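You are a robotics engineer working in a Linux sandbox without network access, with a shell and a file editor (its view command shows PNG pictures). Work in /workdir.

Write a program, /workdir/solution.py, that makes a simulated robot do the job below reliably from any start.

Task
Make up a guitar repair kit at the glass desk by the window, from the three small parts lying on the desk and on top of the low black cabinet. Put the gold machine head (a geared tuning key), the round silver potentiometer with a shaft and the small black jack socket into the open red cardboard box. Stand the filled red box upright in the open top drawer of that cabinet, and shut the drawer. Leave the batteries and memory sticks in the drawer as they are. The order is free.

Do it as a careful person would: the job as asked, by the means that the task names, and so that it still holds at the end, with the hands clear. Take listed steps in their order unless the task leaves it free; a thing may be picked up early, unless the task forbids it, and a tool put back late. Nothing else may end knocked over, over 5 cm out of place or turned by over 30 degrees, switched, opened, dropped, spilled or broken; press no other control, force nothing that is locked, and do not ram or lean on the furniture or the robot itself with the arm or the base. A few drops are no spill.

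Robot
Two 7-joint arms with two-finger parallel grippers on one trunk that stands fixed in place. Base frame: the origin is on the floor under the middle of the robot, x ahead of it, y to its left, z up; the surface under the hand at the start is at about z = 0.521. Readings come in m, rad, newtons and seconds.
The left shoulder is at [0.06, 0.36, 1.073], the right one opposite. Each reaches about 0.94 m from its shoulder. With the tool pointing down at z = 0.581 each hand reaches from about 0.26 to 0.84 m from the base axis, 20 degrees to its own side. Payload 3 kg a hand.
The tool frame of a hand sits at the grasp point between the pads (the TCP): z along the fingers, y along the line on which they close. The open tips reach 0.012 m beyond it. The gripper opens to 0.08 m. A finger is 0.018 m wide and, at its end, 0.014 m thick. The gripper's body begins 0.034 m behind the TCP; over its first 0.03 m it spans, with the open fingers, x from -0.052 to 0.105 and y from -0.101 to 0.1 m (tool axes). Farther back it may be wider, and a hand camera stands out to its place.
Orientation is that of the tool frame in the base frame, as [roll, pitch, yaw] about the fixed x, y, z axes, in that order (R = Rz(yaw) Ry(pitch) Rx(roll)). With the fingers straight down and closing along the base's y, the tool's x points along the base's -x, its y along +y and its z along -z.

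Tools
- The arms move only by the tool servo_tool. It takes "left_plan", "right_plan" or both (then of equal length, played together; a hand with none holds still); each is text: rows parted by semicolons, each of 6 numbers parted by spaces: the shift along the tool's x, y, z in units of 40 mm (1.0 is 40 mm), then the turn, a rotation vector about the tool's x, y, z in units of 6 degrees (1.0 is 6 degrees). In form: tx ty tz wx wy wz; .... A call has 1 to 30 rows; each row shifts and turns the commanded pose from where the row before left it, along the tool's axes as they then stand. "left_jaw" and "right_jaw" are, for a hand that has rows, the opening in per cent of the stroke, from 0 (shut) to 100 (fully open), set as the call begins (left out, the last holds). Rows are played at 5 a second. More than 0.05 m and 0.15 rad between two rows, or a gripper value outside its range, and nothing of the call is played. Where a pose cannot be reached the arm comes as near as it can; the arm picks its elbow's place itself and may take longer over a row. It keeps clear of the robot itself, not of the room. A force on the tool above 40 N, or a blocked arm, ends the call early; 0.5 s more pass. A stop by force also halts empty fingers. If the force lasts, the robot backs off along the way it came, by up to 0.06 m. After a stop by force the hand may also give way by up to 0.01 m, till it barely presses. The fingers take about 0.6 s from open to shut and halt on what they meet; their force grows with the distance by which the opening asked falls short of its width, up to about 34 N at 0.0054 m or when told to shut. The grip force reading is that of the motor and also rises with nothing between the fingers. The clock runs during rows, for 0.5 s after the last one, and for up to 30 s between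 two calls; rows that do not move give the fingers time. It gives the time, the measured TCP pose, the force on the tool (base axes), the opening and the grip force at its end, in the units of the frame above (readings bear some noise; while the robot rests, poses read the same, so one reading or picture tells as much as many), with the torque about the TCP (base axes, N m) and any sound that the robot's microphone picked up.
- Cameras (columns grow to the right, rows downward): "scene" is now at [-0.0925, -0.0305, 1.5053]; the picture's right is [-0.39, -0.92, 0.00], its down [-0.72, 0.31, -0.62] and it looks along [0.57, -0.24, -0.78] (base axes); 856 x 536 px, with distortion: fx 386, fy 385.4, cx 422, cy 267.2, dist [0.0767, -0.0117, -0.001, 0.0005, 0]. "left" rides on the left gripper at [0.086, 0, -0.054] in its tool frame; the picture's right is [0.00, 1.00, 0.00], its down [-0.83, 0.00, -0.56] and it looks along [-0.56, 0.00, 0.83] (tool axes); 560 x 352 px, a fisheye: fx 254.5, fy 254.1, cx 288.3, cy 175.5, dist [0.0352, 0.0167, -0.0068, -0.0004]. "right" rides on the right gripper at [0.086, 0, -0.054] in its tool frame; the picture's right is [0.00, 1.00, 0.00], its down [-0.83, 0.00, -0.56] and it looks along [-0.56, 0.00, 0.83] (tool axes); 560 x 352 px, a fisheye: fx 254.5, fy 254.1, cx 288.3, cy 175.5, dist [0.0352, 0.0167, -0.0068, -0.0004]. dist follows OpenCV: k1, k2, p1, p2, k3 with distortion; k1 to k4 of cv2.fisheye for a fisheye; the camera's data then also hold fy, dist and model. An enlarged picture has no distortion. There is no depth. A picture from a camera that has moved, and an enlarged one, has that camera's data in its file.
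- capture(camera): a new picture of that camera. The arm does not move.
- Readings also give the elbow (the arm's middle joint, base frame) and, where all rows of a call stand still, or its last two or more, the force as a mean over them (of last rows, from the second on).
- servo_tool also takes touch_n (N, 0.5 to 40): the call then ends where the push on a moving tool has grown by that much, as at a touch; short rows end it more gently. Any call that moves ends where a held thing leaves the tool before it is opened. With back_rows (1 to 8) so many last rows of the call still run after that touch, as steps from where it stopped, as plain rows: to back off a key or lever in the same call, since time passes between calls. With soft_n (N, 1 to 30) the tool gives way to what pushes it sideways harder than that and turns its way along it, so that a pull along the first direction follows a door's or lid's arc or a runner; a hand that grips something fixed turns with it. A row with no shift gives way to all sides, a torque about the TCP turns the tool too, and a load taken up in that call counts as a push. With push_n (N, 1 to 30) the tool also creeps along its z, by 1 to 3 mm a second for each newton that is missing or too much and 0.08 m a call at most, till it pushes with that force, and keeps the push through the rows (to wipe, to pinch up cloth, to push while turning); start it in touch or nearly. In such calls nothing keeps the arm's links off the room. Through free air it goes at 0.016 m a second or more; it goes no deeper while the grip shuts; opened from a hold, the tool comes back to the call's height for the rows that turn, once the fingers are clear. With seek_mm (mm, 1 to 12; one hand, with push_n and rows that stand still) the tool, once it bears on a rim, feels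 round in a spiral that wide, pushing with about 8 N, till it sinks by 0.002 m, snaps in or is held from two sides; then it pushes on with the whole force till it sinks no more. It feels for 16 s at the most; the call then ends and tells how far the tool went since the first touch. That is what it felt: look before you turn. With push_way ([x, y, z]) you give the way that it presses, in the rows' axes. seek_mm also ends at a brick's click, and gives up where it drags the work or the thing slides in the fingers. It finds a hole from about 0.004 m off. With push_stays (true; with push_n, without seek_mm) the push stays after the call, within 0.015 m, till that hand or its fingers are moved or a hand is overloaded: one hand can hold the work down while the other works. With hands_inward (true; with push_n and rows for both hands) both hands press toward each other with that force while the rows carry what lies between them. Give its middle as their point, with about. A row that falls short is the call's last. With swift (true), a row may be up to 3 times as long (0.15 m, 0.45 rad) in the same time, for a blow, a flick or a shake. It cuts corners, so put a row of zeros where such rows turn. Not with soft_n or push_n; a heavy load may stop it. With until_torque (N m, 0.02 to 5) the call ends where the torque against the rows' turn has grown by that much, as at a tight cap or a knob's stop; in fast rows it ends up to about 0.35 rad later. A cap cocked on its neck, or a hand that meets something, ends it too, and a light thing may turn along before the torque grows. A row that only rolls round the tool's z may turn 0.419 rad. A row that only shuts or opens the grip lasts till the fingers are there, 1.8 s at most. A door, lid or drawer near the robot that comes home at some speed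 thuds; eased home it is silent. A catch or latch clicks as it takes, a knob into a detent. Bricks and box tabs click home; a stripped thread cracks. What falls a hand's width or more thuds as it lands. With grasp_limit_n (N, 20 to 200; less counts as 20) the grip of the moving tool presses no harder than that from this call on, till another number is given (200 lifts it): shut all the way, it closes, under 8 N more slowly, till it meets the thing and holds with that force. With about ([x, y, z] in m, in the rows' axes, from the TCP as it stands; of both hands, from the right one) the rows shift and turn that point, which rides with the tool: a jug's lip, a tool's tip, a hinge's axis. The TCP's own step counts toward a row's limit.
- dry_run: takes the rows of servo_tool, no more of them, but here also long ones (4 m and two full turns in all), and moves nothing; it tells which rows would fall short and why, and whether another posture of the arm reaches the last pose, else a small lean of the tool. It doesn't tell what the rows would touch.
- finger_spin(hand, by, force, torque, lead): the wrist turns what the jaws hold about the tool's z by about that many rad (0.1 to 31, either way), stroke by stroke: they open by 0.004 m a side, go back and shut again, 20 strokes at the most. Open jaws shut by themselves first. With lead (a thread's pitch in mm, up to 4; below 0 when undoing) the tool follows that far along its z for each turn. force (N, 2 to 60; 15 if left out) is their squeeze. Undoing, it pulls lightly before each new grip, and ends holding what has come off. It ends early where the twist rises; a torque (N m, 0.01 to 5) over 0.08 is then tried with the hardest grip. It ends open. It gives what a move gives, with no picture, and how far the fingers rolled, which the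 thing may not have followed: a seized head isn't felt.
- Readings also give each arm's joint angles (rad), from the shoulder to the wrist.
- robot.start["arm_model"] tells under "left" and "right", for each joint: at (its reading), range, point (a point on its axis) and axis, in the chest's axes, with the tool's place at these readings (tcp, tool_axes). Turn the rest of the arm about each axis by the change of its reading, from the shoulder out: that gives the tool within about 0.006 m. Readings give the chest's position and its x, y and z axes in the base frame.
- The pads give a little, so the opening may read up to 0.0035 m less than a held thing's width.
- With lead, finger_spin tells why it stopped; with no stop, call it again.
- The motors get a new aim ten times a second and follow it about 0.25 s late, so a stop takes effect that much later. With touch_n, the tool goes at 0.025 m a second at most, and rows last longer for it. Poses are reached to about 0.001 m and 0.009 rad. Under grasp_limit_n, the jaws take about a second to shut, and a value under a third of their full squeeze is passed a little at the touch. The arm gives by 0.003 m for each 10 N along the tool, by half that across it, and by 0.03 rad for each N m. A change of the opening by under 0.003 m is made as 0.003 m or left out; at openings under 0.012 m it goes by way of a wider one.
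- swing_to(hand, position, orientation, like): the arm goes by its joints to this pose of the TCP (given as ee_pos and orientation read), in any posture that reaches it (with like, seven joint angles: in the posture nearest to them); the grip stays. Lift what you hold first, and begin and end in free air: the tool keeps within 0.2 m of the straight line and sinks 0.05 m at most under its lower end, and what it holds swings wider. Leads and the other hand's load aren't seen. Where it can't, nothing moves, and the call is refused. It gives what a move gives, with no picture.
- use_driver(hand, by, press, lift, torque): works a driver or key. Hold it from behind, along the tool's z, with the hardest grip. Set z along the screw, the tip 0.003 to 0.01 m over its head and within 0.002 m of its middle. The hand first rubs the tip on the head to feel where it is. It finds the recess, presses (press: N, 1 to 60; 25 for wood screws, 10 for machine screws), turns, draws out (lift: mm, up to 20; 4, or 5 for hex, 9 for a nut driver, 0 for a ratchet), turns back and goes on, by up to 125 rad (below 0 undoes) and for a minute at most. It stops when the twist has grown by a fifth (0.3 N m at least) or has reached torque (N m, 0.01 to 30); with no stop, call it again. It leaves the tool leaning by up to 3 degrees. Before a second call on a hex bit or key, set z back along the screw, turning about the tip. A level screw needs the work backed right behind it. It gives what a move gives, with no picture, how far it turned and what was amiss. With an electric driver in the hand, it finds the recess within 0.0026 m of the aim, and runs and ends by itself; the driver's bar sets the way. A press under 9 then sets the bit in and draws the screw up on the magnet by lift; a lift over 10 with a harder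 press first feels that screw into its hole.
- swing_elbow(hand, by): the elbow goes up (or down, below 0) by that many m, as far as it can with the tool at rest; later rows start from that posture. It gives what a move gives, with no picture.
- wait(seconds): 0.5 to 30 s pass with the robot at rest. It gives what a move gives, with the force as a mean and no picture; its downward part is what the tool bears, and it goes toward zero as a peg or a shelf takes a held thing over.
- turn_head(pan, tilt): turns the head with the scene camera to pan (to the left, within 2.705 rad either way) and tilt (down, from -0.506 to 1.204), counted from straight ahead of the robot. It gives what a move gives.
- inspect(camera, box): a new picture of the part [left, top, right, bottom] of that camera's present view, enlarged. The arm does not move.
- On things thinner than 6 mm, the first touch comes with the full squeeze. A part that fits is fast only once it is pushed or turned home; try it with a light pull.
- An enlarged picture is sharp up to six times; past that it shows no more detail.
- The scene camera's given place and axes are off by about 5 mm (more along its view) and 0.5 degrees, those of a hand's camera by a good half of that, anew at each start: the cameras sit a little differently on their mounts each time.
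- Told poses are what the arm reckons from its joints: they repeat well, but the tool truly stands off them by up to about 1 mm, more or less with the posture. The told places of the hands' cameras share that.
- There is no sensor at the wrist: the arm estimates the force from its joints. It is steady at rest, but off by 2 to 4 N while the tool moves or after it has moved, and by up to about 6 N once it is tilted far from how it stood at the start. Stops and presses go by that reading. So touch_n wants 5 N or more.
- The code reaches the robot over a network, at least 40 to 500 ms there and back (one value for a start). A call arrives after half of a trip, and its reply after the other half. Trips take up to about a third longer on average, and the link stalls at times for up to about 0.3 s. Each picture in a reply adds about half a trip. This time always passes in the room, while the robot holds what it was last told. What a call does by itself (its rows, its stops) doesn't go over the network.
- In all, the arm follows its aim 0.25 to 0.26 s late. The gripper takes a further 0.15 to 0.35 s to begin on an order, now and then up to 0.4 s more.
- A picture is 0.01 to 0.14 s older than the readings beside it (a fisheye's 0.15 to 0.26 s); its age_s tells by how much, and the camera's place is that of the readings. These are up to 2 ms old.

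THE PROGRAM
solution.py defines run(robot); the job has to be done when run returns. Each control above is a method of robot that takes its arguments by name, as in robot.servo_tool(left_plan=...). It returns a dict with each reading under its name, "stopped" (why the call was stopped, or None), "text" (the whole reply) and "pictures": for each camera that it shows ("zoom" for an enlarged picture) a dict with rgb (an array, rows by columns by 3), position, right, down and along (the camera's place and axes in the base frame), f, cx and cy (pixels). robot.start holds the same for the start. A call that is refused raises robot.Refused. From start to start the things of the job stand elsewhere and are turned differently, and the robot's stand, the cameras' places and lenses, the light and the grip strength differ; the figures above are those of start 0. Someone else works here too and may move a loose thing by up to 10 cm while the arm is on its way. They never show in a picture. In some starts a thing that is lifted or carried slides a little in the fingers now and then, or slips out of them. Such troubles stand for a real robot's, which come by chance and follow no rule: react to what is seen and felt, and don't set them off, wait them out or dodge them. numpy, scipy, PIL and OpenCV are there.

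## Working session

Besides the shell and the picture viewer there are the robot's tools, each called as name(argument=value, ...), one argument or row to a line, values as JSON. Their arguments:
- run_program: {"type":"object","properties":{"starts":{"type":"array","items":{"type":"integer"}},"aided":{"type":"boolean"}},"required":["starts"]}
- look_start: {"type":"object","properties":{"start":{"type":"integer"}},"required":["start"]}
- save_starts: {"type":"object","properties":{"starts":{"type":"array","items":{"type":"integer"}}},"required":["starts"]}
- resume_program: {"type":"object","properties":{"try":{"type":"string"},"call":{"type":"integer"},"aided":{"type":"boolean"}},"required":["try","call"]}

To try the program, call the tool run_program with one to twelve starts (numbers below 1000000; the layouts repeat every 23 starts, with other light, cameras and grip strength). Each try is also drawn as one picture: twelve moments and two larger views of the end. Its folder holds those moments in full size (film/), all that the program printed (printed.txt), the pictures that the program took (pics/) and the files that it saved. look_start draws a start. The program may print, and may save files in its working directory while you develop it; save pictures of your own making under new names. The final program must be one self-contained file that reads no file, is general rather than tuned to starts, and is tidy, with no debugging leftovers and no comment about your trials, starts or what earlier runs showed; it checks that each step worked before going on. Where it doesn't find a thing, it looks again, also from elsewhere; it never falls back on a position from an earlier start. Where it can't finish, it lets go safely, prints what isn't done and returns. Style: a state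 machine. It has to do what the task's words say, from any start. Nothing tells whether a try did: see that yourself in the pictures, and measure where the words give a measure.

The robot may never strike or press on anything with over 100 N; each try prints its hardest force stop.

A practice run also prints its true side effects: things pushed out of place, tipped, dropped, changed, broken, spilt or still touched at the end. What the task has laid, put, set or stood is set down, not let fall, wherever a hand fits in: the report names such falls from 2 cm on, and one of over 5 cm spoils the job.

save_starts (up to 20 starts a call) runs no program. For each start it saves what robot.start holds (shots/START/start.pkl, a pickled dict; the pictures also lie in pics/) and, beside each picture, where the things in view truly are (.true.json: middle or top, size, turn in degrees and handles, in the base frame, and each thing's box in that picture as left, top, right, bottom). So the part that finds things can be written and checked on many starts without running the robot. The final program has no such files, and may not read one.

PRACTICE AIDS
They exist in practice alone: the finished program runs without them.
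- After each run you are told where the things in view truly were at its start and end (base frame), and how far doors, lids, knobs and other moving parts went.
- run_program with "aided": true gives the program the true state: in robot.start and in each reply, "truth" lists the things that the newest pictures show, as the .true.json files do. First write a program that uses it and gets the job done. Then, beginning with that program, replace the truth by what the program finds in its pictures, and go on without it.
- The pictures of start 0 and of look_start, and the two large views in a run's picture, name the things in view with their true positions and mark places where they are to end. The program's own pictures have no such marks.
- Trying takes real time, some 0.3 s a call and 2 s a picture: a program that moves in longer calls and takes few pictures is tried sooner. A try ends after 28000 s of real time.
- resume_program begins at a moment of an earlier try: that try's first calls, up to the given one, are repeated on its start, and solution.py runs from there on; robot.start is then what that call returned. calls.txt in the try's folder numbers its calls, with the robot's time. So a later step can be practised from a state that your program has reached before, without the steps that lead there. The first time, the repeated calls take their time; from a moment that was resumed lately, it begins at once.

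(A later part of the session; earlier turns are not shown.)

```bash
sed -n 1,420p /workdir/solution.py
```

```text
"""Make up a guitar repair kit: three small parts into the red box, the box into the drawer, the drawer shut.

The furniture, the box and the parts are found by matching edge models of them to the pictures. Grips and
ways are planned with the arms' own model and kept clear of the room. A state machine runs the job, checks
every step, and looks again whenever something has moved, slipped or was not found.
"""
import copy
import math
from collections import namedtuple
from dataclasses import dataclass, replace
from functools import cached_property
from operator import attrgetter

import cv2
import numpy as np
from scipy import ndimage
from scipy.sparse.csgraph import dijkstra
from scipy.spatial import ConvexHull
from scipy.spatial.transform import Rotation

# ---------------------------------------------------------------- geometry

UP = np.array([0.0, 0.0, 1.0])


def unit(v):
    v = np.asarray(v, float)
    return v / np.maximum(np.linalg.norm(v, axis=-1, keepdims=True), 1e-12)


def turn(axis, angle):
    """Rotation matrices about an axis, for one angle or many."""
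    return Rotation.from_rotvec(unit(axis) * np.asarray(angle, float)[..., None]).as_matrix()


def pose(R=np.eye(3), p=(0, 0, 0)):
    """Homogeneous transforms, one or many."""
    R, p = np.asarray(R, float), np.asarray(p, float)
    T = np.zeros(np.broadcast_shapes(R.shape[:-2], p.shape[:-1]) + (4, 4))
    T[..., :3, :3], T[..., :3, 3], T[..., 3, 3] = R, p, 1
    return T


def level(heading, p):
    return pose(turn(UP, heading), p)


def apply(T, points):
    """Points moved by one transform, or by each of many."""
    moved = np.asarray(points, float) @ np.swapaxes(T[..., :3, :3], -1, -2)
    return moved + (T[:3, 3] if T.ndim == 2 else T[..., None, :3, 3])


def shifted(T, by):
    return pose(T[..., :3, :3], T[..., :3, 3] + by)


def heading_of(v):
    return math.atan2(v[1], v[0])


def grid(*axes):
    """Every combination of the given values, one to a row."""
    return np.stack(np.meshgrid(*axes, indexing="ij"), -1).reshape(-1, len(axes)).astype(float)


def tool_axes(heading, tilt=0.0):
    """Fingers down and the camera looking toward `heading`; `tilt` leans the fingers that way."""
    return turn(UP, heading) @ turn([0, -1, 0], tilt) @ np.diag([-1.0, 1.0, -1.0])


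def between(A, B, step, angle=0.12):
    """Poses along the straight way from A (left out) to B."""
    spin = Rotation.from_matrix(A[:3, :3].T @ B[:3, :3]).as_rotvec()
    shift = B[:3, 3] - A[:3, 3]
    n = math.ceil(max(np.linalg.norm(shift) / step, np.linalg.norm(spin) / angle, 1))
    s = np.arange(1, n + 1)[:, None] / n
    return pose(A[:3, :3] @ Rotation.from_rotvec(s * spin).as_matrix(), A[:3, 3] + s * shift)


def gap(A, B):
    return float(np.linalg.norm(A[:3, 3] - B[:3, 3]))


def swivel(A, B):
    """The angle between two orientations, for one pair or many."""
    return np.arccos(np.clip((np.sum(A[..., :3, :3] * B[..., :3, :3], (-1, -2)) - 1) / 2, -1, 1))


def slab(x0, x1, y0, y1, z0, z1, frame=np.eye(4), radius=0.0):
    """An obstacle: a box in `frame`, grown all round by `radius`."""
    low, high = np.array([x0, y0, z0]), np.array([x1, y1, z1])
    return frame @ pose(p=(low + high) / 2), (high - low) / 2, radius


def capsule(a, b, radius, frame=np.eye(4)):
    a, b = apply(frame, [a, b])
    length = np.linalg.norm(b - a)
    R = Rotation.align_vectors([b - a], [UP])[0].as_matrix() if length > 1e-6 else np.eye(3)
    return slab(0, 0, 0, 0, 0, length, pose(R, a), radius)


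def grown(obstacles, by):
    return [(frame, half, radius + by) for frame, half, radius in obstacles]


def as_balls(points, radius=0.0):
    return np.insert(points, 3, radius, axis=-1)


def clearance(balls, obstacles):
    """Least distance from each set of balls (x, y, z, radius) to the obstacles."""
    least = np.full(balls.shape[:-2], np.inf)
    for frame, half, radius in obstacles:
        out = np.abs((balls[..., :3] - frame[:3, 3]) @ frame[:3, :3]) - half
        depth = np.minimum(np.maximum(np.maximum(out[..., 0], out[..., 1]), out[..., 2]), 0)
        out = np.maximum(out, 0)
        distance = np.sqrt(np.einsum("...i,...i", out, out)) + depth - radius - balls[..., 3]
        least = np.minimum(least, distance.min(-1))
    return least


def in_sight(eyes, spots, obstacles):
    """Whether the lines from the spots up to the eyes pass all obstacles."""
    ways = np.atleast_2d(eyes - spots)
    steps = np.minimum(np.linspace(0.02, 0.6, 60), 0.8 * np.linalg.norm(ways, axis=1, keepdims=True))
    points = np.atleast_2d(spots)[:, None] + unit(ways)[:, None] * steps[..., None]
    return clearance(as_balls(points), obstacles) > 0.003


def carried(T, balls):
    """Balls moved by one transform, or by each of many."""
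    centres = apply(T, balls[:, :3])
    return np.concatenate([centres, np.broadcast_to(balls[:, 3:], centres.shape[:-1] + (1,))], -1)


# ---------------------------------------------------------------- pictures

def sample(image, uv):
    """Image values at pixel positions; zero outside."""
    flat = np.clip(uv, -9, 9999).astype(np.float32).reshape(-1, uv.shape[-2], 2)
    return cv2.remap(image, flat, None, cv2.INTER_LINEAR).reshape(uv.shape[:-1] + image.shape[2:])


def smooth(image, sigma):
    return cv2.GaussianBlur(image, (0, 0), sigma) if sigma > 0.3 else image


def redness(rgb):
    r, g, b = np.moveaxis(rgb, -1, 0)
    return np.clip(((r - np.maximum(g, b)) / (r + 15) - 0.25) / 0.15, 0, 1) * (g - b < 0.3 * (r - b))


def goldness(rgb):
    r, g, b = np.moveaxis(rgb, -1, 0)
    return np.clip(((g - b) / (r + 15) - 0.14) / 0.12, 0, 1) * (r > g)


class Image:
    """Edge measurements on anything that has `rgb`, `valid`, `eye` and `project`."""

    @cached_property
    def tensor(self):
        """Doubled edge direction (two layers) and edge power of each pixel."""
        soft = smooth(255 * (np.float32(self.rgb) / 255) ** 0.7, 1.0)
        gx, gy = cv2.Sobel(soft, -1, 1, 0, scale=0.125), cv2.Sobel(soft, -1, 0, 1, scale=0.125)
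        xx, yy, xy = (gx * gx).mean(2), (gy * gy).mean(2), (gx * gy).mean(2)
        return np.dstack([xx - yy, 2 * xy, xx + yy]) * self.valid[..., None]

    @cached_property
    def grain(self):
        return float(np.median(self.tensor[..., 2][self.valid])) if self.valid.any() else 1.0

    @cached_property
    def edges(self):
        """Edge directions, of unit strength on every clear edge whatever its contrast."""
        peak = cv2.dilate(np.ascontiguousarray(self.tensor[..., 2]), np.ones((5, 5), np.uint8))
        return self.tensor[..., :2] / (peak + 0.5 + 4 * self.grain)[..., None]

    @cached_property
    def sharp(self):
        """The tensor, near 1 on strong and crisp edges and near 0 on faint or soft ones."""
        return self.tensor / (self.tensor[..., 2:] + 6 + 12 * self.grain)

    def strokes(self, points, along):
        """Pixels of edge points, and the doubled directions that `edges` should show there."""
        uv = self.project(points)
        d = unit(self.project(points + 1e-4 * along) - uv)
        return uv, np.stack([d[..., 1] ** 2 - d[..., 0] ** 2, -2 * d[..., 0] * d[..., 1]], -1)

    def support(self, poses, points, along, blur):
        """How well the picture shows each edge point, for each of many poses."""
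        uv, wanted = self.strokes(apply(poses, points), along @ np.swapaxes(poses[..., :3, :3], -1, -2))
        return (sample(smooth(self.edges, blur), uv) * wanted).sum(-1)


class View(Image):
    """A picture with its camera's model."""

    def __init__(self, picture):
        self.rgb = picture["rgb"]
        self.eye = np.array(picture["position"], float)
        self.axes = np.array([picture[k] for k in ("right", "down", "along")], float)
        self.focal = np.array([picture["f"], picture.get("fy", picture["f"])], float)
        self.middle = np.array([picture["cx"], picture["cy"]], float)
        self.model, self.dist = picture.get("model"), picture.get("dist")
        self.size = np.array(self.rgb.shape[1::-1])
        self.valid = np.ones(self.rgb.shape[:2], bool)

    def project(self, points):
        p, k = (np.asarray(points, float) - self.eye) @ self.axes.T, self.dist
        if self.model == "fisheye":
            r = np.maximum(np.hypot(p[..., :1], p[..., 1:2]), 1e-9)
            t = np.minimum(np.arctan2(r, p[..., 2:]), 1.6)
            xy = p[..., :2] / r * t * np.polyval([k[3], k[2], k[1], k[0], 1], t * t)
        else:
            xy = p[..., :2] / np.maximum(p[..., 2:], 1e-3)
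            if self.model:
                s = np.minimum((xy * xy).sum(-1, keepdims=True), 3.0)
                skew = np.array([k[3], k[2]])
                xy = xy * (np.polyval([k[4], k[1], k[0], 1], s) + 2 * (xy @ skew)[..., None]) + s * skew
        return xy * self.focal + self.middle

    def moved(self, T):
        """The same camera after a rigid motion."""
        view = copy.copy(self)
        view.eye, view.axes = apply(T, self.eye), self.axes @ T[:3, :3].T
        return view

    def shows(self, points, border=3):
        uv = self.project(points)
        return ((uv > border) & (uv < self.size - 1 - border)).all(-1)

    def mask(self, balls):
        """Mark what lies behind these balls as not seen."""
        free = np.uint8(self.valid)
        for *centre, radius in balls:
            ray = centre - self.eye
            if np.linalg.norm(ray) > 1.2 * radius and ray @ self.axes[2] > 0:
                ring = turn(ray, np.arange(12) * np.pi / 6) @ unit(np.cross(ray, self.axes[0] + 0.01))
                outline = np.clip(self.project(centre + ring * radius), -9999, 9999)
                cv2.fillConvexPoly(free, cv2.convexHull(np.int32(outline)), 0)
        self.valid = free > 0
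        return self


class Plan(Image):
    """A square of a picture, redrawn as it falls on the level plane through `centre`."""

    def __init__(self, view, centre, radius, cell):
        self.eye, self.centre, self.cell = view.eye, np.array(centre, float), cell
        self.half = n = round(radius / cell)
        self.points = self.centre + cell * np.dstack(np.meshgrid(np.arange(-n, n + 1), np.arange(-n, n + 1), [0]))
        uv = view.project(self.points)
        self.valid = cv2.erode(sample(np.float32(view.valid), uv), np.ones((7, 7), np.uint8)) > 0.99
        pixels = np.minimum(*(np.linalg.norm(step, axis=2) for step in np.gradient(uv, axis=(0, 1))))[self.valid]
        self.rgb = sample(smooth(np.float32(view.rgb), min(0.4 * np.median(pixels), 6) if pixels.size else 0), uv)

    def project(self, points):
        ray = points - self.eye
        hit = self.eye[:2] + ray[..., :2] * (self.centre[2] - self.eye[2]) / np.minimum(ray[..., 2:], -1e-3)
        return (hit - self.centre[:2]) / self.cell + self.half

    def peaks(self, score, apart, least):
        """Places of the local maxima of a map, the strongest first."""
        top = (score == ndimage.maximum_filter(score, round(apart / self.cell))) & (score > least)
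        return self.points[top][np.argsort(-score[top])]

    def clutter(self):
        """How much more sharp detail of all directions lies on a small part's area than round it."""
        near = smooth(self.sharp, 0.008 / self.cell)
        return near[..., 2] - np.hypot(near[..., 0], near[..., 1]) - 0.7 * smooth(self.sharp[..., 2], 0.025 / self.cell)


def nudged(T, moves):
    """T shifted along x and y and turned about the vertical, by each row of `moves`."""
    return level(moves[:, 2], T[:3, 3] + moves * [1, 1, 0]) @ pose(T[:3, :3])


def moves_within(*spans, steps=7):
    return grid(*(np.linspace(-s, s, steps) for s in spans))


# ---------------------------------------------------------------- the things of the job

def block(x0, x1, y0, y1, z0, z1):
    """Corners of a block, given in mm."""
    return grid([x0, x1], [y0, y1], [z0, z1]) / 1000


def rod(a, b, radius):
    """Corners of a round rod from a to b, given in mm."""
    a, b = np.array(a, float), np.array(b, float)
    ring = turn(b - a, np.arange(16) * np.pi / 8) @ [radius, 0, 0]
    return np.r_[a + ring, b + ring] / 1000


class Shape:
    """A rigid thing made of convex solids, as it looks and as it lies."""

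    def __init__(self, name, solids, lines=(), paint=None, spacing=0.001):
        self.name, self.paint, self.spacing = name, paint, spacing
        self.corners = np.vstack(solids)
        self.radius = float(np.linalg.norm(np.ptp(self.corners, axis=0))) / 2
        hulls = [ConvexHull(corners) for corners in solids]
        self.planes = [np.unique(hull.equations.round(6), axis=0) for hull in hulls]
        cones = np.vstack([np.insert(hull.points[hull.simplices], 3, hull.points.mean(0), axis=1) for hull in hulls])
        self.middle = np.average(cones.mean(1), 0, np.abs(np.linalg.det(cones[:, :3] - cones[:, 3:])))
        edges = [(np.array(a) / 1000, np.array(b) / 1000, UP, UP, True) for a, b in lines]
        skin = []
        for hull in hulls:
            for i, (triangle, normal) in enumerate(zip(hull.points[hull.simplices], hull.equations[:, :3])):
                n = math.ceil(np.linalg.norm(np.ptp(triangle, axis=0)) / spacing)
                mix = np.array([[a, b, n - a - b] for a in range(n + 1) for b in range(n + 1 - a)]) / n
                skin.append(np.c_[mix @ triangle, np.tile(normal, (len(mix), 1))])
                for k, j in enumerate(hull.neighbors[i]):
                    other = hull.equations[j, :3]
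                    if i < j and normal @ other < 0.995:
                        edges.append((*np.delete(triangle, k, 0), normal, other, normal @ other < 0.6))
        rows = []
        for a, b, left, right, sharp in edges:
            n = max(1, round(np.linalg.norm(b - a) / spacing))
            rows += [np.r_[a + (b - a) * (i + 0.5) / n, unit(b - a), left, right, sharp] for i in range(n)]
        rows, skin = self.outside(np.array(rows)), self.outside(np.vstack(skin))
        self.points, self.along, self.left, self.right, sharp = np.split(rows, [3, 6, 9, 12], axis=1)
        self.sharp = sharp[:, 0] > 0
        cells = np.c_[skin[:, :3] / (2 * spacing), skin[:, 3:] * 3].round()
        self.skin, self.normals = np.split(skin[np.unique(cells, axis=0, return_index=True)[1]], 2, axis=1)
        self.rests = self.resting_poses()

    def outside(self, rows):
        for planes in self.planes:
            rows = rows[(rows[:, :3] @ planes[:, :3].T + planes[:, 3]).max(1) > -3e-4]
        return rows

    def resting_poses(self):
        """The ways in which it can lie on a level surface, standing upright first."""
        planes = np.unique(ConvexHull(self.corners).equations.round(6), axis=0)
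        heights = -(planes[:, :3] @ self.middle + planes[:, 3])
        downs = [-UP]
        for down, height in sorted(zip(planes[:, :3], heights), key=lambda face: face[1]):
            foot = self.middle + height * down
            if (planes[:, :3] @ foot + planes[:, 3]).max() < 2e-4 and max(down @ d for d in downs) < 0.9:
                downs.append(down)
        rests = [Rotation.align_vectors([-UP], [down])[0].as_matrix() for down in downs]
        return [pose(R, [*-(R @ self.middle)[:2], -(self.corners @ R[2]).min()]) for R in rests]

    def crossing(self, starts, ways):
        """Where lines first enter and last leave it, in lengths of their directions."""
        first, last = np.inf, -np.inf
        for planes in self.planes:
            rate = ways @ planes[:, :3].T + 1e-12
            cross = -(starts @ planes[:, :3].T + planes[:, 3] + 3e-4) / rate
            enter, leave = np.where(rate < 0, cross, -np.inf).max(-1), np.where(rate > 0, cross, np.inf).min(-1)
            first = np.minimum(first, np.where(enter < leave, enter, np.inf))
            last = np.maximum(last, np.where(enter < leave, leave, -np.inf))
        return first, last

    def outline(self, T, eye):
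        """Points and directions, in its own frame, of the edges that show at pose T."""
        eye = (eye - T[:3, 3]) @ T[:3, :3]
        sight = eye - self.points
        left, right = (sight * self.left).sum(1) > 0, (sight * self.right).sum(1) > 0
        seen = np.flatnonzero((left != right) | (left & self.sharp))
        seen = seen[self.crossing(self.points[seen], sight[seen])[1] <= 0]
        return self.points[seen], self.along[seen]

    def likeness(self, image, T):
        """How well an image shows it at pose T: by crisp edges, by its colour and by calm surroundings."""
        points, along = self.outline(T, image.eye)
        valid = np.float32(image.valid)
        seen = sample(valid, image.project(apply(T, points))).mean()
        crisp = (image.support(T, points, along, 0.8) - image.support(T, points, along, 7)).mean() / max(seen, 0.6)
        eye = (image.eye - T[:3, 3]) @ T[:3, :3]
        uv = image.project(apply(T, self.skin[(unit(eye - self.skin) * self.normals).sum(1) > 0.15]))
        colours = sample(np.float32(image.rgb), uv)[sample(valid, uv) > 0.5]
        if len(colours) < 10:
            return 0.0
        figure = cv2.fillConvexPoly(np.ones(valid.shape, np.uint8), cv2.convexHull(np.int32(uv)), 0)
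        away, detail = cv2.distanceTransform(figure, cv2.DIST_L2, 3), image.sharp[..., 2]
        busy = detail[(away > 7) & (away < 33)].mean() / max(detail[away < 3].mean(), 0.01)
        return float(max(crisp, 0) * self.paint(colours) * np.clip(1.2 - busy, 0.3, 1))

    def polish(self, image, T, span):
        """The best level shift and turn of pose T."""
        for scale, blur in ((1, 2.0), (0.5, 1.2), (0.2, 0.8)):
            poses = nudged(T, scale * moves_within(span, span, span / self.radius * 1.3))
            T = poses[image.support(poses, *self.outline(T, image.eye), blur).mean(1).argmax()]
        return T

    def plan_of(self, view, spot, span, cell):
        """The part of a view in which it shows if it lies within `span` of a spot."""
        centre = spot + UP * (BOX_HEIGHT if self is BOX else 0.01)
        slope = np.linalg.norm((view.eye - centre)[:2]) / max(view.eye[2] - centre[2], 0.03)
        return Plan(view, centre, span + self.radius * (1.2 + min(slope, 2.5)), cell * self.spacing)

    def guesses(self, view, spot, span, rests):
        """Rough poses near a spot that fit a view's edges: a few for the first way of lying, one for each other."""
        rough = self.plan_of(view, spot, span, 0.8)
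        edges, n = smooth(rough.edges, 1.5), round(span / rough.cell)
        shifts = np.lib.stride_tricks.sliding_window_view(np.pad(edges, ((n, n), (n, n), (0, 0))),
                                                          (2 * n + 1, 2 * n + 1), (0, 1))[..., ::2, ::2]
        headings, fits, poses = np.arange(0, np.pi if self is BOX else 2 * np.pi, 0.13), [], []
        for rest in rests:
            for T in level(headings, spot) @ rest:
                points, along = self.outline(T, view.eye)
                uv, wanted = rough.strokes(apply(T, points), along @ T[:3, :3].T)
                u, v = np.clip(uv.round().astype(int), 0, 2 * rough.half).T
                scores = np.tensordot(np.float32(wanted), shifts[v, u], 2) / len(u)
                row, column = np.unravel_index(scores.argmax(), scores.shape)
                fits.append(scores[row, column])
                poses.append(shifted(T, rough.cell * np.array([2 * column - n, 2 * row - n, 0])))
        fits = np.reshape(fits, (len(rests), -1))
        best = {*np.argsort(-fits[0])[:4], *(fits.argmax(1) + len(headings) * np.arange(len(rests)))}
        return [poses[i] for i in best]

    def match(self, views, spot, span, rests):
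        """The likeliest pose within `span` of a spot on a surface, with its mean score in the views."""
        plans, found = [self.plan_of(view, spot, span, 0.45) for view in views], []
        for guess in (T for view in views for T in self.guesses(view, spot, span, rests)):
```

run_program(
  starts=[100,101,102,103,104,105,106,107,108,109,110,111],
)

```text
start 100: the program ran to its end; ended at 276 s after 149 calls; force stops 0; side effects: none; picture: runs/020_start100/film.png
truly, at the start (base frame, m): spare machine head middle [0.918, -0.311, 0.708], turned 13.0 degrees; tea box middle [0.819, 0.026, 0.789], turned -174.0 degrees; two hundred fifty k potentiometer middle [0.787, 0.197, 0.765], turned -44.0 degrees; jack socket middle [0.949, 0.284, 0.758], turned -156.0 degrees; vcab top [0.679, -0.388, 0.521], turned -90.0 degrees; vase cabinet top drawer middle [0.62, -0.388, 0.563], slid to 0.3 (shut 0.0, open 0.328); desk lamp arm middle [1.013, 0.139, 1.136], turned to -0.0 degrees (shut -25.0, open 20.0)
truly, at the end (base frame, m): spare machine head middle [0.9, -0.379, 0.542], turned -99.0 degrees; tea box middle [0.912, -0.39, 0.56], turned -1.0 degrees; vase cabinet top drawer middle [0.92, -0.388, 0.563], slid to -0.0 (shut 0.0, open 0.328)
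truly, parts that move: vase cabinet top drawer slides from 0 (shut) to 328 (open) mm: 300 at the start, -0 to 300 on the way, -0 at the end; desk lamp arm turns from -25 (shut) to 20 (open) degrees: -0 at the start, -0 to -0 on the way, -0 at the end; printer power button slides from 0 (shut) to 2 (open) mm: -0 at the start, -0 to -0 on the way, -0 at the end; desk lamp switch turns from -7 (shut) to 7 (open) degrees: 7 at the start, 7 to 7 on the way, 7 at the end; outer tower top drawer slides from 0 (shut) to 296 (open) mm: 0 at the start, 0 to 0 on the way, 0 at the end; inner tower top drawer slides from 0 (shut) to 296 (open) mm: 0 at the start, 0 to 0 on the way, 0 at the end; vase cabinet lock turns from 0 (shut) to 90 (open) degrees: -0 at the start, -0 to -0 on the way, 0 at the end; vase cabinet middle drawer slides from 0 (shut) to 328 (open) mm: 0 at the start, 0 to 0 on the way, 0 at the end
The kit is in the drawer and the drawer is shut.

start 101: the program ran to its end; ended at 311 s after 150 calls; force stops 0; side effects: none; picture: runs/020_start101/film.png
truly, at the start (base frame, m): spare machine head middle [0.899, -0.235, 0.708], turned 154.0 degrees; tea box middle [0.736, 0.182, 0.789], turned -140.0 degrees; two hundred fifty k potentiometer middle [0.62, 0.257, 0.765], turned -162.0 degrees; jack socket middle [0.854, 0.29, 0.758], turned -75.0 degrees; vcab top [0.579, -0.388, 0.521], turned -90.0 degrees; vase cabinet top drawer middle [0.52, -0.388, 0.563], slid to 0.3 (shut 0.0, open 0.328); silk orchids middle [1.025, -0.417, 1.036], turned 0.0 degrees
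truly, at the end (base frame, m): spare machine head middle [0.819, -0.386, 0.563], turned -92.0 degrees; tea box middle [0.819, -0.388, 0.56], turned 0.0 degrees; vase cabinet top drawer middle [0.82, -0.388, 0.563], slid to -0.0 (shut 0.0, open 0.328); printer power button middle [0.697, -0.78, 1.055], slid to -0.0 (shut 0.0, open 0.002)
truly, parts that move: vase cabinet top drawer slides from 0 (shut) to 328 (open) mm: 300 at the start, -0 to 300 on the way, -0 at the end; printer power button slides from 0 (shut) to 2 (open) mm: -0 at the start, -0 to -0 on the way, -0 at the end; desk lamp arm turns from -25 (shut) to 20 (open) degrees: -0 at the start, -0 to -0 on the way, -0 at the end; inner tower top drawer slides from 0 (shut) to 296 (open) mm: 0 at the start, 0 to 0 on the way, 0 at the end; desk lamp switch turns from -7 (shut) to 7 (open) degrees: 7 at the start, 7 to 7 on the way, 7 at the end; outer tower top drawer slides from 0 (shut) to 296 (open) mm: 0 at the start, 0 to 0 on the way, 0 at the end; vase cabinet middle drawer slides from 0 (shut) to 328 (open) mm: 0 at the start, 0 to 0 on the way, 0 at the end; vase cabinet lock turns from 0 (shut) to 90 (open) degrees: 0 at the start, 0 to 0 on the way, 0 at the end
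The kit is in the drawer and the drawer is shut.

start 102: the program ran to its end; ended at 290 s after 130 calls; force stops 0; side effects: none; picture: runs/020_start102/film.png
truly, at the start (base frame, m): spare machine head middle [0.847, -0.519, 0.708], turned -43.0 degrees; tea box middle [0.737, 0.014, 0.789], turned 50.0 degrees; two hundred fifty k potentiometer middle [0.667, 0.181, 0.765], turned -70.0 degrees; jack socket middle [0.812, 0.277, 0.758], turned 74.0 degrees; vcab top [0.579, -0.388, 0.521], turned -90.0 degrees; vase cabinet top drawer middle [0.52, -0.388, 0.563], slid to 0.3 (shut 0.0, open 0.328); desk lamp arm middle [0.913, 0.139, 1.136], turned to -0.0 degrees (shut -25.0, open 20.0); desk lamp switch middle [0.871, 0.014, 0.791], turned to 7.0 degrees (shut -7.0, open 7.0); printer power button middle [0.697, -0.78, 1.055], slid to -0.0 (shut 0.0, open 0.002); desk lamp middle [0.913, 0.014, 0.933], turned 0.0 degrees
truly, at the end (base frame, m): spare machine head middle [0.812, -0.379, 0.554], turned 71.0 degrees; tea box middle [0.809, -0.385, 0.56], turned 0.0 degrees; vase cabinet top drawer middle [0.82, -0.388, 0.563], slid to -0.0 (shut 0.0, open 0.328); printer power button middle [0.697, -0.78, 1.055], slid to -0.0 (shut 0.0, open 0.002)
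truly, parts that move: vase cabinet top drawer slides from 0 (shut) to 328 (open) mm: 300 at the start, -0 to 300 on the way, -0 at the end; desk lamp arm turns from -25 (shut) to 20 (open) degrees: -0 at the start, -0 to -0 on the way, -0 at the end; desk lamp switch turns from -7 (shut) to 7 (open) degrees: 7 at the start, 7 to 7 on the way, 7 at the end; printer power button slides from 0 (shut) to 2 (open) mm: -0 at the start, -0 to -0 on the way, -0 at the end; inner tower top drawer slides from 0 (shut) to 296 (open) mm: 0 at the start, 0 to 0 on the way, 0 at the end; outer tower top drawer slides from 0 (shut) to 296 (open) mm: 0 at the start, 0 to 0 on the way, 0 at the end; printer paper cassette slides from 0 (shut) to 268 (open) mm: 0 at the start, 0 to 0 on the way, 0 at the end; laminator heat knob turns from 0 (shut) to 270 (open) degrees: 0 at the start, 0 to 0 on the way, 0 at the end
The kit is in the drawer and the drawer is shut.

start 103: the program ran to its end; ended at 293 s after 152 calls; force stops 0; side effects: none; picture: runs/020_start103/film.png
truly, at the start (base frame, m): spare machine head middle [0.923, -0.496, 0.708], turned 20.0 degrees; tea box middle [0.82, 0.151, 0.789], turned 44.0 degrees; two hundred fifty k potentiometer middle [0.709, 0.346, 0.765], turned -24.0 degrees; jack socket middle [0.891, 0.271, 0.758], turned 87.0 degrees; vcab top [0.679, -0.388, 0.521], turned -90.0 degrees; vase cabinet top drawer middle [0.62, -0.388, 0.563], slid to 0.3 (shut 0.0, open 0.328); desk lamp arm middle [1.013, 0.139, 1.136], turned to -0.0 degrees (shut -25.0, open 20.0)
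truly, at the end (base frame, m): spare machine head middle [0.929, -0.388, 0.554], turned 122.0 degrees; tea box middle [0.914, -0.381, 0.56], turned -180.0 degrees; vase cabinet top drawer middle [0.92, -0.388, 0.563], slid to -0.0 (shut 0.0, open 0.328)
truly, parts that move: vase cabinet top drawer slides from 0 (shut) to 328 (open) mm: 300 at the start, -0 to 300 on the way, -0 at the end; desk lamp arm turns from -25 (shut) to 20 (open) degrees: -0 at the start, -0 to -0 on the way, -0 at the end; printer power button slides from 0 (shut) to 2 (open) mm: -0 at the start, -0 to -0 on the way, -0 at the end; desk lamp switch turns from -7 (shut) to 7 (open) degrees: 7 at the start, 7 to 7 on the way, 7 at the end; outer tower top drawer slides from 0 (shut) to 296 (open) mm: 0 at the start, 0 to 0 on the way, 0 at the end; inner tower top drawer slides from 0 (shut) to 296 (open) mm: 0 at the start, 0 to 0 on the way, 0 at the end; laminator heat knob turns from 0 (shut) to 270 (open) degrees: 0 at the start, 0 to 0 on the way, 0 at the end; vase cabinet middle drawer slides from 0 (shut) to 328 (open) mm: 0 at the start, 0 to 0 on the way, 0 at the end
The kit is in the drawer and the drawer is shut.

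start 104: the program ran to its end; ended at 398 s after 174 calls; force stops 0; side effects: none; picture: runs/020_start104/film.png
truly, at the start (base frame, m): spare machine head middle [0.907, -0.409, 0.708], turned -24.0 degrees; tea box middle [0.601, -0.062, 0.789], turned -161.0 degrees; two hundred fifty k potentiometer middle [0.633, 0.228, 0.765], turned 172.0 degrees; jack socket middle [0.889, 0.293, 0.758], turned -155.0 degrees; vcab top [0.579, -0.438, 0.521], turned -90.0 degrees; vase cabinet top drawer middle [0.52, -0.438, 0.563], slid to 0.3 (shut 0.0, open 0.328); desk lamp arm middle [0.913, 0.089, 1.136], turned to -0.0 degrees (shut -25.0, open 20.0)
truly, at the end (base frame, m): spare machine head middle [0.806, -0.422, 0.545], turned 60.0 degrees; tea box middle [0.813, -0.439, 0.56], turned -180.0 degrees; vase cabinet top drawer middle [0.82, -0.438, 0.563], slid to -0.0 (shut 0.0, open 0.328); printer power button middle [0.697, -0.83, 1.055], slid to -0.0 (shut 0.0, open 0.002)
truly, parts that move: vase cabinet top drawer slides from 0 (shut) to 328 (open) mm: 300 at the start, -0 to 300 on the way, -0 at the end; desk lamp arm turns from -25 (shut) to 20 (open) degrees: -0 at the start, -0 to -0 on the way, -0 at the end; printer power button slides from 0 (shut) to 2 (open) mm: -0 at the start, -0 to -0 on the way, -0 at the end; inner tower top drawer slides from 0 (shut) to 296 (open) mm: 0 at the start, 0 to 0 on the way, 0 at the end; desk lamp switch turns from -7 (shut) to 7 (open) degrees: 7 at the start, 7 to 7 on the way, 7 at the end; outer tower top drawer slides from 0 (shut) to 296 (open) mm: 0 at the start, 0 to 0 on the way, 0 at the end; printer paper cassette slides from 0 (shut) to 268 (open) mm: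 0 at the start, 0 to 0 on the way, 0 at the end; vase cabinet middle drawer slides from 0 (shut) to 328 (open) mm: 0 at the start, 0 to 0 on the way, 0 at the end
put_part: the jack socket slipped from the fingers
The kit is in the drawer and the drawer is shut.

start 105: the program ran to its end; ended at 367 s after 195 calls; force stops 0; side effects: none; picture: runs/020_start105/film.png
truly, at the start (base frame, m): spare machine head middle [0.683, -0.416, 0.708], turned -70.0 degrees; tea box middle [0.722, -0.006, 0.789], turned -96.0 degrees; two hundred fifty k potentiometer middle [0.784, 0.227, 0.765], turned 95.0 degrees; jack socket middle [0.593, 0.271, 0.758], turned -112.0 degrees; vcab top [0.579, -0.388, 0.521], turned -90.0 degrees; vase cabinet top drawer middle [0.52, -0.388, 0.563], slid to 0.3 (shut 0.0, open 0.328); desk lamp arm middle [0.913, 0.139, 1.136], turned to -0.0 degrees (shut -25.0, open 20.0); printer power button middle [0.697, -0.78, 1.055], slid to -0.0 (shut 0.0, open 0.002); desk lamp switch middle [0.871, 0.014, 0.791], turned to 7.0 degrees (shut -7.0, open 7.0)
truly, at the end (base frame, m): spare machine head middle [0.777, -0.392, 0.542], turned -145.0 degrees; tea box middle [0.821, -0.391, 0.56], turned 179.0 degrees; vase cabinet top drawer middle [0.82, -0.388, 0.563], slid to -0.0 (shut 0.0, open 0.328); printer power button middle [0.697, -0.78, 1.055], slid to -0.0 (shut 0.0, open 0.002)
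truly, parts that move: vase cabinet top drawer slides from 0 (shut) to 328 (open) mm: 300 at the start, -0 to 300 on the way, -0 at the end; desk lamp arm turns from -25 (shut) to 20 (open) degrees: -0 at the start, -0 to -0 on the way, -0 at the end; printer power button slides from 0 (shut) to 2 (open) mm: -0 at the start, -0 to -0 on the way, -0 at the end; desk lamp switch turns from -7 (shut) to 7 (open) degrees: 7 at the start, 7 to 7 on the way, 7 at the end; inner tower top drawer slides from 0 (shut) to 296 (open) mm: 0 at the start, 0 to 0 on the way, 0 at the end; outer tower top drawer slides from 0 (shut) to 296 (open) mm: 0 at the start, 0 to 0 on the way, 0 at the end; printer paper cassette slides from 0 (shut) to 268 (open) mm: 0 at the start, 0 to 0 on the way, 0 at the end; vase cabinet middle drawer slides from 0 (shut) to 328 (open) mm: 0 at the start, 0 to 0 on the way, 0 at the end
put_part: the jack socket slipped from the fingers
stow_box: the red box has slid in the fingers
The kit is in the drawer and the drawer is shut.

start 106: the program ran to its end; ended at 399 s after 171 calls; force stops 0; side effects: none; picture: runs/020_start106/film.png
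truly, at the start (base frame, m): spare machine head middle [0.779, -0.351, 0.708], turned 167.0 degrees; tea box middle [0.796, -0.034, 0.789], turned 164.0 degrees; two hundred fifty k potentiometer middle [0.616, 0.314, 0.765], turned 78.0 degrees; jack socket middle [0.934, 0.263, 0.758], turned 23.0 degrees; vcab top [0.629, -0.438, 0.521], turned -90.0 degrees; vase cabinet top drawer middle [0.57, -0.438, 0.563], slid to 0.3 (shut 0.0, open 0.328); desk lamp arm middle [0.963, 0.089, 1.136], turned to -0.0 degrees (shut -25.0, open 20.0)
truly, at the end (base frame, m): spare machine head middle [0.863, -0.449, 0.542], turned 101.0 degrees; tea box middle [0.861, -0.433, 0.56], turned 179.0 degrees; vase cabinet top drawer middle [0.87, -0.438, 0.563], slid to -0.0 (shut 0.0, open 0.328); computer mouse middle [0.355, 0.725, 0.675], turned 20.0 degrees
truly, parts that move: vase cabinet top drawer slides from 0 (shut) to 328 (open) mm: 300 at the start, -0 to 300 on the way, -0 at the end; desk lamp arm turns from -25 (shut) to 20 (open) degrees: -0 at the start, -0 to -0 on the way, -0 at the end; printer power button slides from 0 (shut) to 2 (open) mm: -0 at the start, -0 to -0 on the way, -0 at the end; desk lamp switch turns from -7 (shut) to 7 (open) degrees: 7 at the start, 7 to 7 on the way, 7 at the end; outer tower top drawer slides from 0 (shut) to 296 (open) mm: 0 at the start, 0 to 0 on the way, 0 at the end; inner tower top drawer slides from 0 (shut) to 296 (open) mm: 0 at the start, 0 to 0 on the way, 0 at the end; vase cabinet middle drawer slides from 0 (shut) to 328 (open) mm: 0 at the start, 0 to 0 on the way, 0 at the end; vase cabinet lock turns from 0 (shut) to 90 (open) degrees: 0 at the start, 0 to 0 on the way, 0 at the end
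pick_part: the fingers missed the jack socket
The kit is in the drawer and the drawer is shut.

start 107: the program ran to its end; ended at 393 s after 215 calls; force stops 0; side effects: none; picture: runs/020_start107/film.png
truly, at the start (base frame, m): spare machine head middle [0.893, -0.529, 0.708], turned -37.0 degrees; tea box middle [0.807, 0.068, 0.789], turned -146.0 degrees; two hundred fifty k potentiometer middle [0.655, 0.18, 0.765], turned 174.0 degrees; jack socket middle [0.778, 0.232, 0.758], turned -56.0 degrees; vcab top [0.579, -0.488, 0.521], turned -90.0 degrees; vase cabinet top drawer middle [0.52, -0.488, 0.563], slid to 0.3 (shut 0.0, open 0.328); desk lamp arm middle [0.913, 0.039, 1.136], turned to -0.0 degrees (shut -25.0, open 20.0); desk lamp switch middle [0.871, -0.086, 0.791], turned to 7.0 degrees (shut -7.0, open 7.0)
truly, at the end (base frame, m): spare machine head middle [0.805, -0.504, 0.545], turned -125.0 degrees; tea box middle [0.808, -0.488, 0.56], turned 0.0 degrees; vase cabinet top drawer middle [0.82, -0.488, 0.563], slid to -0.0 (shut 0.0, open 0.328); computer mouse middle [0.305, 0.675, 0.675], turned 20.0 degrees
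truly, parts that move: vase cabinet top drawer slides from 0 (shut) to 328 (open) mm: 300 at the start, -0 to 300 on the way, -0 at the end; desk lamp arm turns from -25 (shut) to 20 (open) degrees: -0 at the start, -0 to -0 on the way, -0 at the end; desk lamp switch turns from -7 (shut) to 7 (open) degrees: 7 at the start, 7 to 7 on the way, 7 at the end; outer tower top drawer slides from 0 (shut) to 296 (open) mm: 0 at the start, 0 to 0 on the way, 0 at the end; inner tower top drawer slides from 0 (shut) to 296 (open) mm: 0 at the start, 0 to 0 on the way, 0 at the end; printer power button slides from 0 (shut) to 2 (open) mm: -0 at the start, -0 to -0 on the way, -0 at the end; vase cabinet middle drawer slides from 0 (shut) to 328 (open) mm: 0 at the start, 0 to 0 on the way, 0 at the end; vase cabinet lock turns from 0 (shut) to 90 (open) degrees: 0 at the start, 0 to 0 on the way, 0 at the end
put_part: the jack socket slipped from the fingers
pick_part: the fingers missed the jack socket
The kit is in the drawer and the drawer is shut.

start 108: the program ran to its end; ended at 336 s after 169 calls; force stops 0; side effects: none; picture: runs/020_start108/film.png
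truly, at the start (base frame, m): spare machine head middle [0.937, 0.227, 0.708], turned -165.0 degrees; tea box middle [0.534, 0.319, 0.789], turned 174.0 degrees; two hundred fifty k potentiometer middle [0.326, 0.584, 0.765], turned -101.0 degrees; jack socket middle [0.447, 0.668, 0.758], turned 65.0 degrees; vcab top [0.719, 0.1, 0.521], turned -45.0 degrees; vase cabinet top drawer middle [0.678, 0.058, 0.563], slid to 0.3 (shut 0.0, open 0.328); desk lamp arm middle [0.583, 0.708, 1.136], turned to -0.0 degrees (shut -25.0, open 20.0); desk lamp switch middle [0.641, 0.59, 0.791], turned to 7.0 degrees (shut -7.0, open 7.0); desk lamp middle [0.671, 0.62, 0.933], turned 45.0 degrees
truly, at the end (base frame, m): spare machine head middle [0.887, 0.276, 0.55], turned -20.0 degrees; vase cabinet top drawer middle [0.89, 0.27, 0.563], slid to -0.0 (shut 0.0, open 0.328); desk lamp arm middle [0.583, 0.708, 1.136], turned to -0.0 degrees (shut -25.0, open 20.0)
truly, parts that move: vase cabinet top drawer slides from 0 (shut) to 328 (open) mm: 300 at the start, -0 to 300 on the way, -0 at the end; desk lamp arm turns from -25 (shut) to 20 (open) degrees: -0 at the start, -0 to -0 on the way, -0 at the end; desk lamp switch turns from -7 (shut) to 7 (open) degrees: 7 at the start, 7 to 7 on the way, 7 at the end; outer tower top drawer slides from 0 (shut) to 296 (open) mm: 0 at the start, 0 to 0 on the way, 0 at the end; vase cabinet middle drawer slides from 0 (shut) to 328 (open) mm: 0 at the start, 0 to 0 on the way, 0 at the end; vase cabinet lock turns from 0 (shut) to 90 (open) degrees: -0 at the start, -0 to -0 on the way, 0 at the end; printer power button slides from 0 (shut) to 2 (open) mm: -0 at the start, -0 to -0 on the way, -0 at the end
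The kit is in the drawer and the drawer is shut.

start 109: the program ran to its end; ended at 289 s after 138 calls; force stops 0; side effects: none; picture: runs/020_start109/film.png
truly, at the start (base frame, m): spare machine head middle [0.877, -0.271, 0.708], turned 171.0 degrees; tea box middle [0.605, 0.014, 0.789], turned 18.0 degrees; two hundred fifty k potentiometer middle [0.842, 0.194, 0.765], turned 92.0 degrees; jack socket middle [0.866, 0.27, 0.758], turned -26.0 degrees; vcab top [0.579, -0.388, 0.521], turned -90.0 degrees; vase cabinet top drawer middle [0.52, -0.388, 0.563], slid to 0.3 (shut 0.0, open 0.328); desk lamp arm middle [0.913, 0.139, 1.136], turned to -0.0 degrees (shut -25.0, open 20.0); printer power button middle [0.697, -0.78, 1.055], slid to -0.0 (shut 0.0, open 0.002)
truly, at the end (base frame, m): spare machine head middle [0.823, -0.383, 0.554], turned 85.0 degrees; tea box middle [0.815, -0.38, 0.56], turned -1.0 degrees; vase cabinet top drawer middle [0.82, -0.388, 0.563], slid to -0.0 (shut 0.0, open 0.328); printer power button middle [0.697, -0.78, 1.055], slid to -0.0 (shut 0.0, open 0.002)
truly, parts that move: vase cabinet top drawer slides from 0 (shut) to 328 (open) mm: 300 at the start, -0 to 300 on the way, -0 at the end; desk lamp arm turns from -25 (shut) to 20 (open) degrees: -0 at the start, -0 to -0 on the way, -0 at the end; printer power button slides from 0 (shut) to 2 (open) mm: -0 at the start, -0 to -0 on the way, -0 at the end; desk lamp switch turns from -7 (shut) to 7 (open) degrees: 7 at the start, 7 to 7 on the way, 7 at the end; inner tower top drawer slides from 0 (shut) to 296 (open) mm: 0 at the start, 0 to 0 on the way, 0 at the end; outer tower top drawer slides from 0 (shut)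 to 296 (open) mm: 0 at the start, 0 to 0 on the way, 0 at the end; vase cabinet lock turns from 0 (shut) to 90 (open) degrees: -0 at the start, -0 to -0 on the way, 0 at the end; vase cabinet middle drawer slides from 0 (shut) to 328 (open) mm: 0 at the start, 0 to 0 on the way, 0 at the end
pick_part: the fingers missed the potentiometer
The kit is in the drawer and the drawer is shut.

start 110: the program ran to its end; ended at 338 s after 147 calls; force stops 0; side effects: none; picture: runs/020_start110/film.png
truly, at the start (base frame, m): spare machine head middle [0.759, -0.31, 0.708], turned 26.0 degrees; tea box middle [0.621, 0.053, 0.789], turned -4.0 degrees; two hundred fifty k potentiometer middle [0.597, 0.292, 0.765], turned -99.0 degrees; jack socket middle [0.729, 0.218, 0.758], turned -55.0 degrees; vcab top [0.579, -0.388, 0.521], turned -90.0 degrees; vase cabinet top drawer middle [0.52, -0.388, 0.563], slid to 0.3 (shut 0.0, open 0.328); desk lamp arm middle [0.913, 0.139, 1.136], turned to -0.0 degrees (shut -25.0, open 20.0); desk lamp switch middle [0.871, 0.014, 0.791], turned to 7.0 degrees (shut -7.0, open 7.0)
truly, at the end (base frame, m): spare machine head middle [0.813, -0.39, 0.564], turned 94.0 degrees; tea box middle [0.811, -0.39, 0.56], turned 0.0 degrees; vase cabinet top drawer middle [0.82, -0.388, 0.563], slid to -0.0 (shut 0.0, open 0.328); printer power button middle [0.697, -0.78, 1.055], slid to -0.0 (shut 0.0, open 0.002)
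truly, parts that move: vase cabinet top drawer slides from 0 (shut) to 328 (open) mm: 300 at the start, -0 to 300 on the way, -0 at the end; desk lamp arm turns from -25 (shut) to 20 (open) degrees: -0 at the start, -0 to -0 on the way, -0 at the end; desk lamp switch turns from -7 (shut) to 7 (open) degrees: 7 at the start, 7 to 7 on the way, 7 at the end; printer power button slides from 0 (shut) to 2 (open) mm: -0 at the start, -0 to -0 on the way, -0 at the end; inner tower top drawer slides from 0 (shut) to 296 (open) mm: 0 at the start, 0 to 0 on the way, 0 at the end; outer tower top drawer slides from 0 (shut) to 296 (open) mm: 0 at the start, 0 to 0 on the way, 0 at the end; vase cabinet middle drawer slides from 0 (shut) to 328 (open) mm: 0 at the start, 0 to 0 on the way, 0 at the end; vase cabinet lock turns from 0 (shut) to 90 (open) degrees: 0 at the start, 0 to 0 on the way, 0 at the end
The kit is in the drawer and the drawer is shut.

start 111: the program ran to its end; ended at 293 s after 170 calls; force stops 0; side effects: none; picture: runs/020_start111/film.png
truly, at the start (base frame, m): spare machine head middle [0.866, -0.319, 0.708], turned -151.0 degrees; tea box middle [0.825, 0.095, 0.789], turned 127.0 degrees; two hundred fifty k potentiometer middle [0.971, 0.354, 0.765], turned 87.0 degrees; jack socket middle [0.921, 0.322, 0.758], turned 122.0 degrees; vcab top [0.729, -0.238, 0.521], turned -90.0 degrees; vase cabinet top drawer middle [0.67, -0.238, 0.563], slid to 0.3 (shut 0.0, open 0.328)
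truly, at the end (base frame, m): spare machine head middle [0.927, -0.239, 0.542], turned -119.0 degrees; two hundred fifty k potentiometer middle [1.007, 0.402, 0.765], turned 86.0 degrees; vase cabinet top drawer middle [0.97, -0.238, 0.563], slid to -0.0 (shut 0.0, open 0.328)
truly, parts that move: vase cabinet top drawer slides from 0 (shut) to 328 (open) mm: 300 at the start, -0 to 301.9 on the way, -0 at the end; printer power button slides from 0 (shut) to 2 (open) mm: -0 at the start, -0 to -0 on the way, -0 at the end; desk lamp arm turns from -25 (shut) to 20 (open) degrees: -0 at the start, -0 to -0 on the way, -0 at the end; desk lamp switch turns from -7 (shut) to 7 (open) degrees: 7 at the start, 7 to 7 on the way, 7 at the end; outer tower top drawer slides from 0 (shut) to 296 (open) mm: 0 at the start, 0 to 0 on the way, 0 at the end; inner tower top drawer slides from 0 (shut) to 296 (open) mm: 0 at the start, 0 to 0 on the way, 0 at the end; vase cabinet middle drawer slides from 0 (shut) to 328 (open) mm: 0 at the start, 0 to 0 on the way, 0 at the end; laminator heat knob turns from 0 (shut) to 270 (open) degrees: 0 at the start, 0 to 0 on the way, 0 at the end
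pick_part: the fingers missed the potentiometer
pick_part: the left hand has no grip on the potentiometer
pick_part: the left hand has no grip on the potentiometer
pick_part: the left hand has no grip on the potentiometer
pick_part: the left hand has no grip on the potentiometer
Not done: the potentiometer is not known to be in the box.
```

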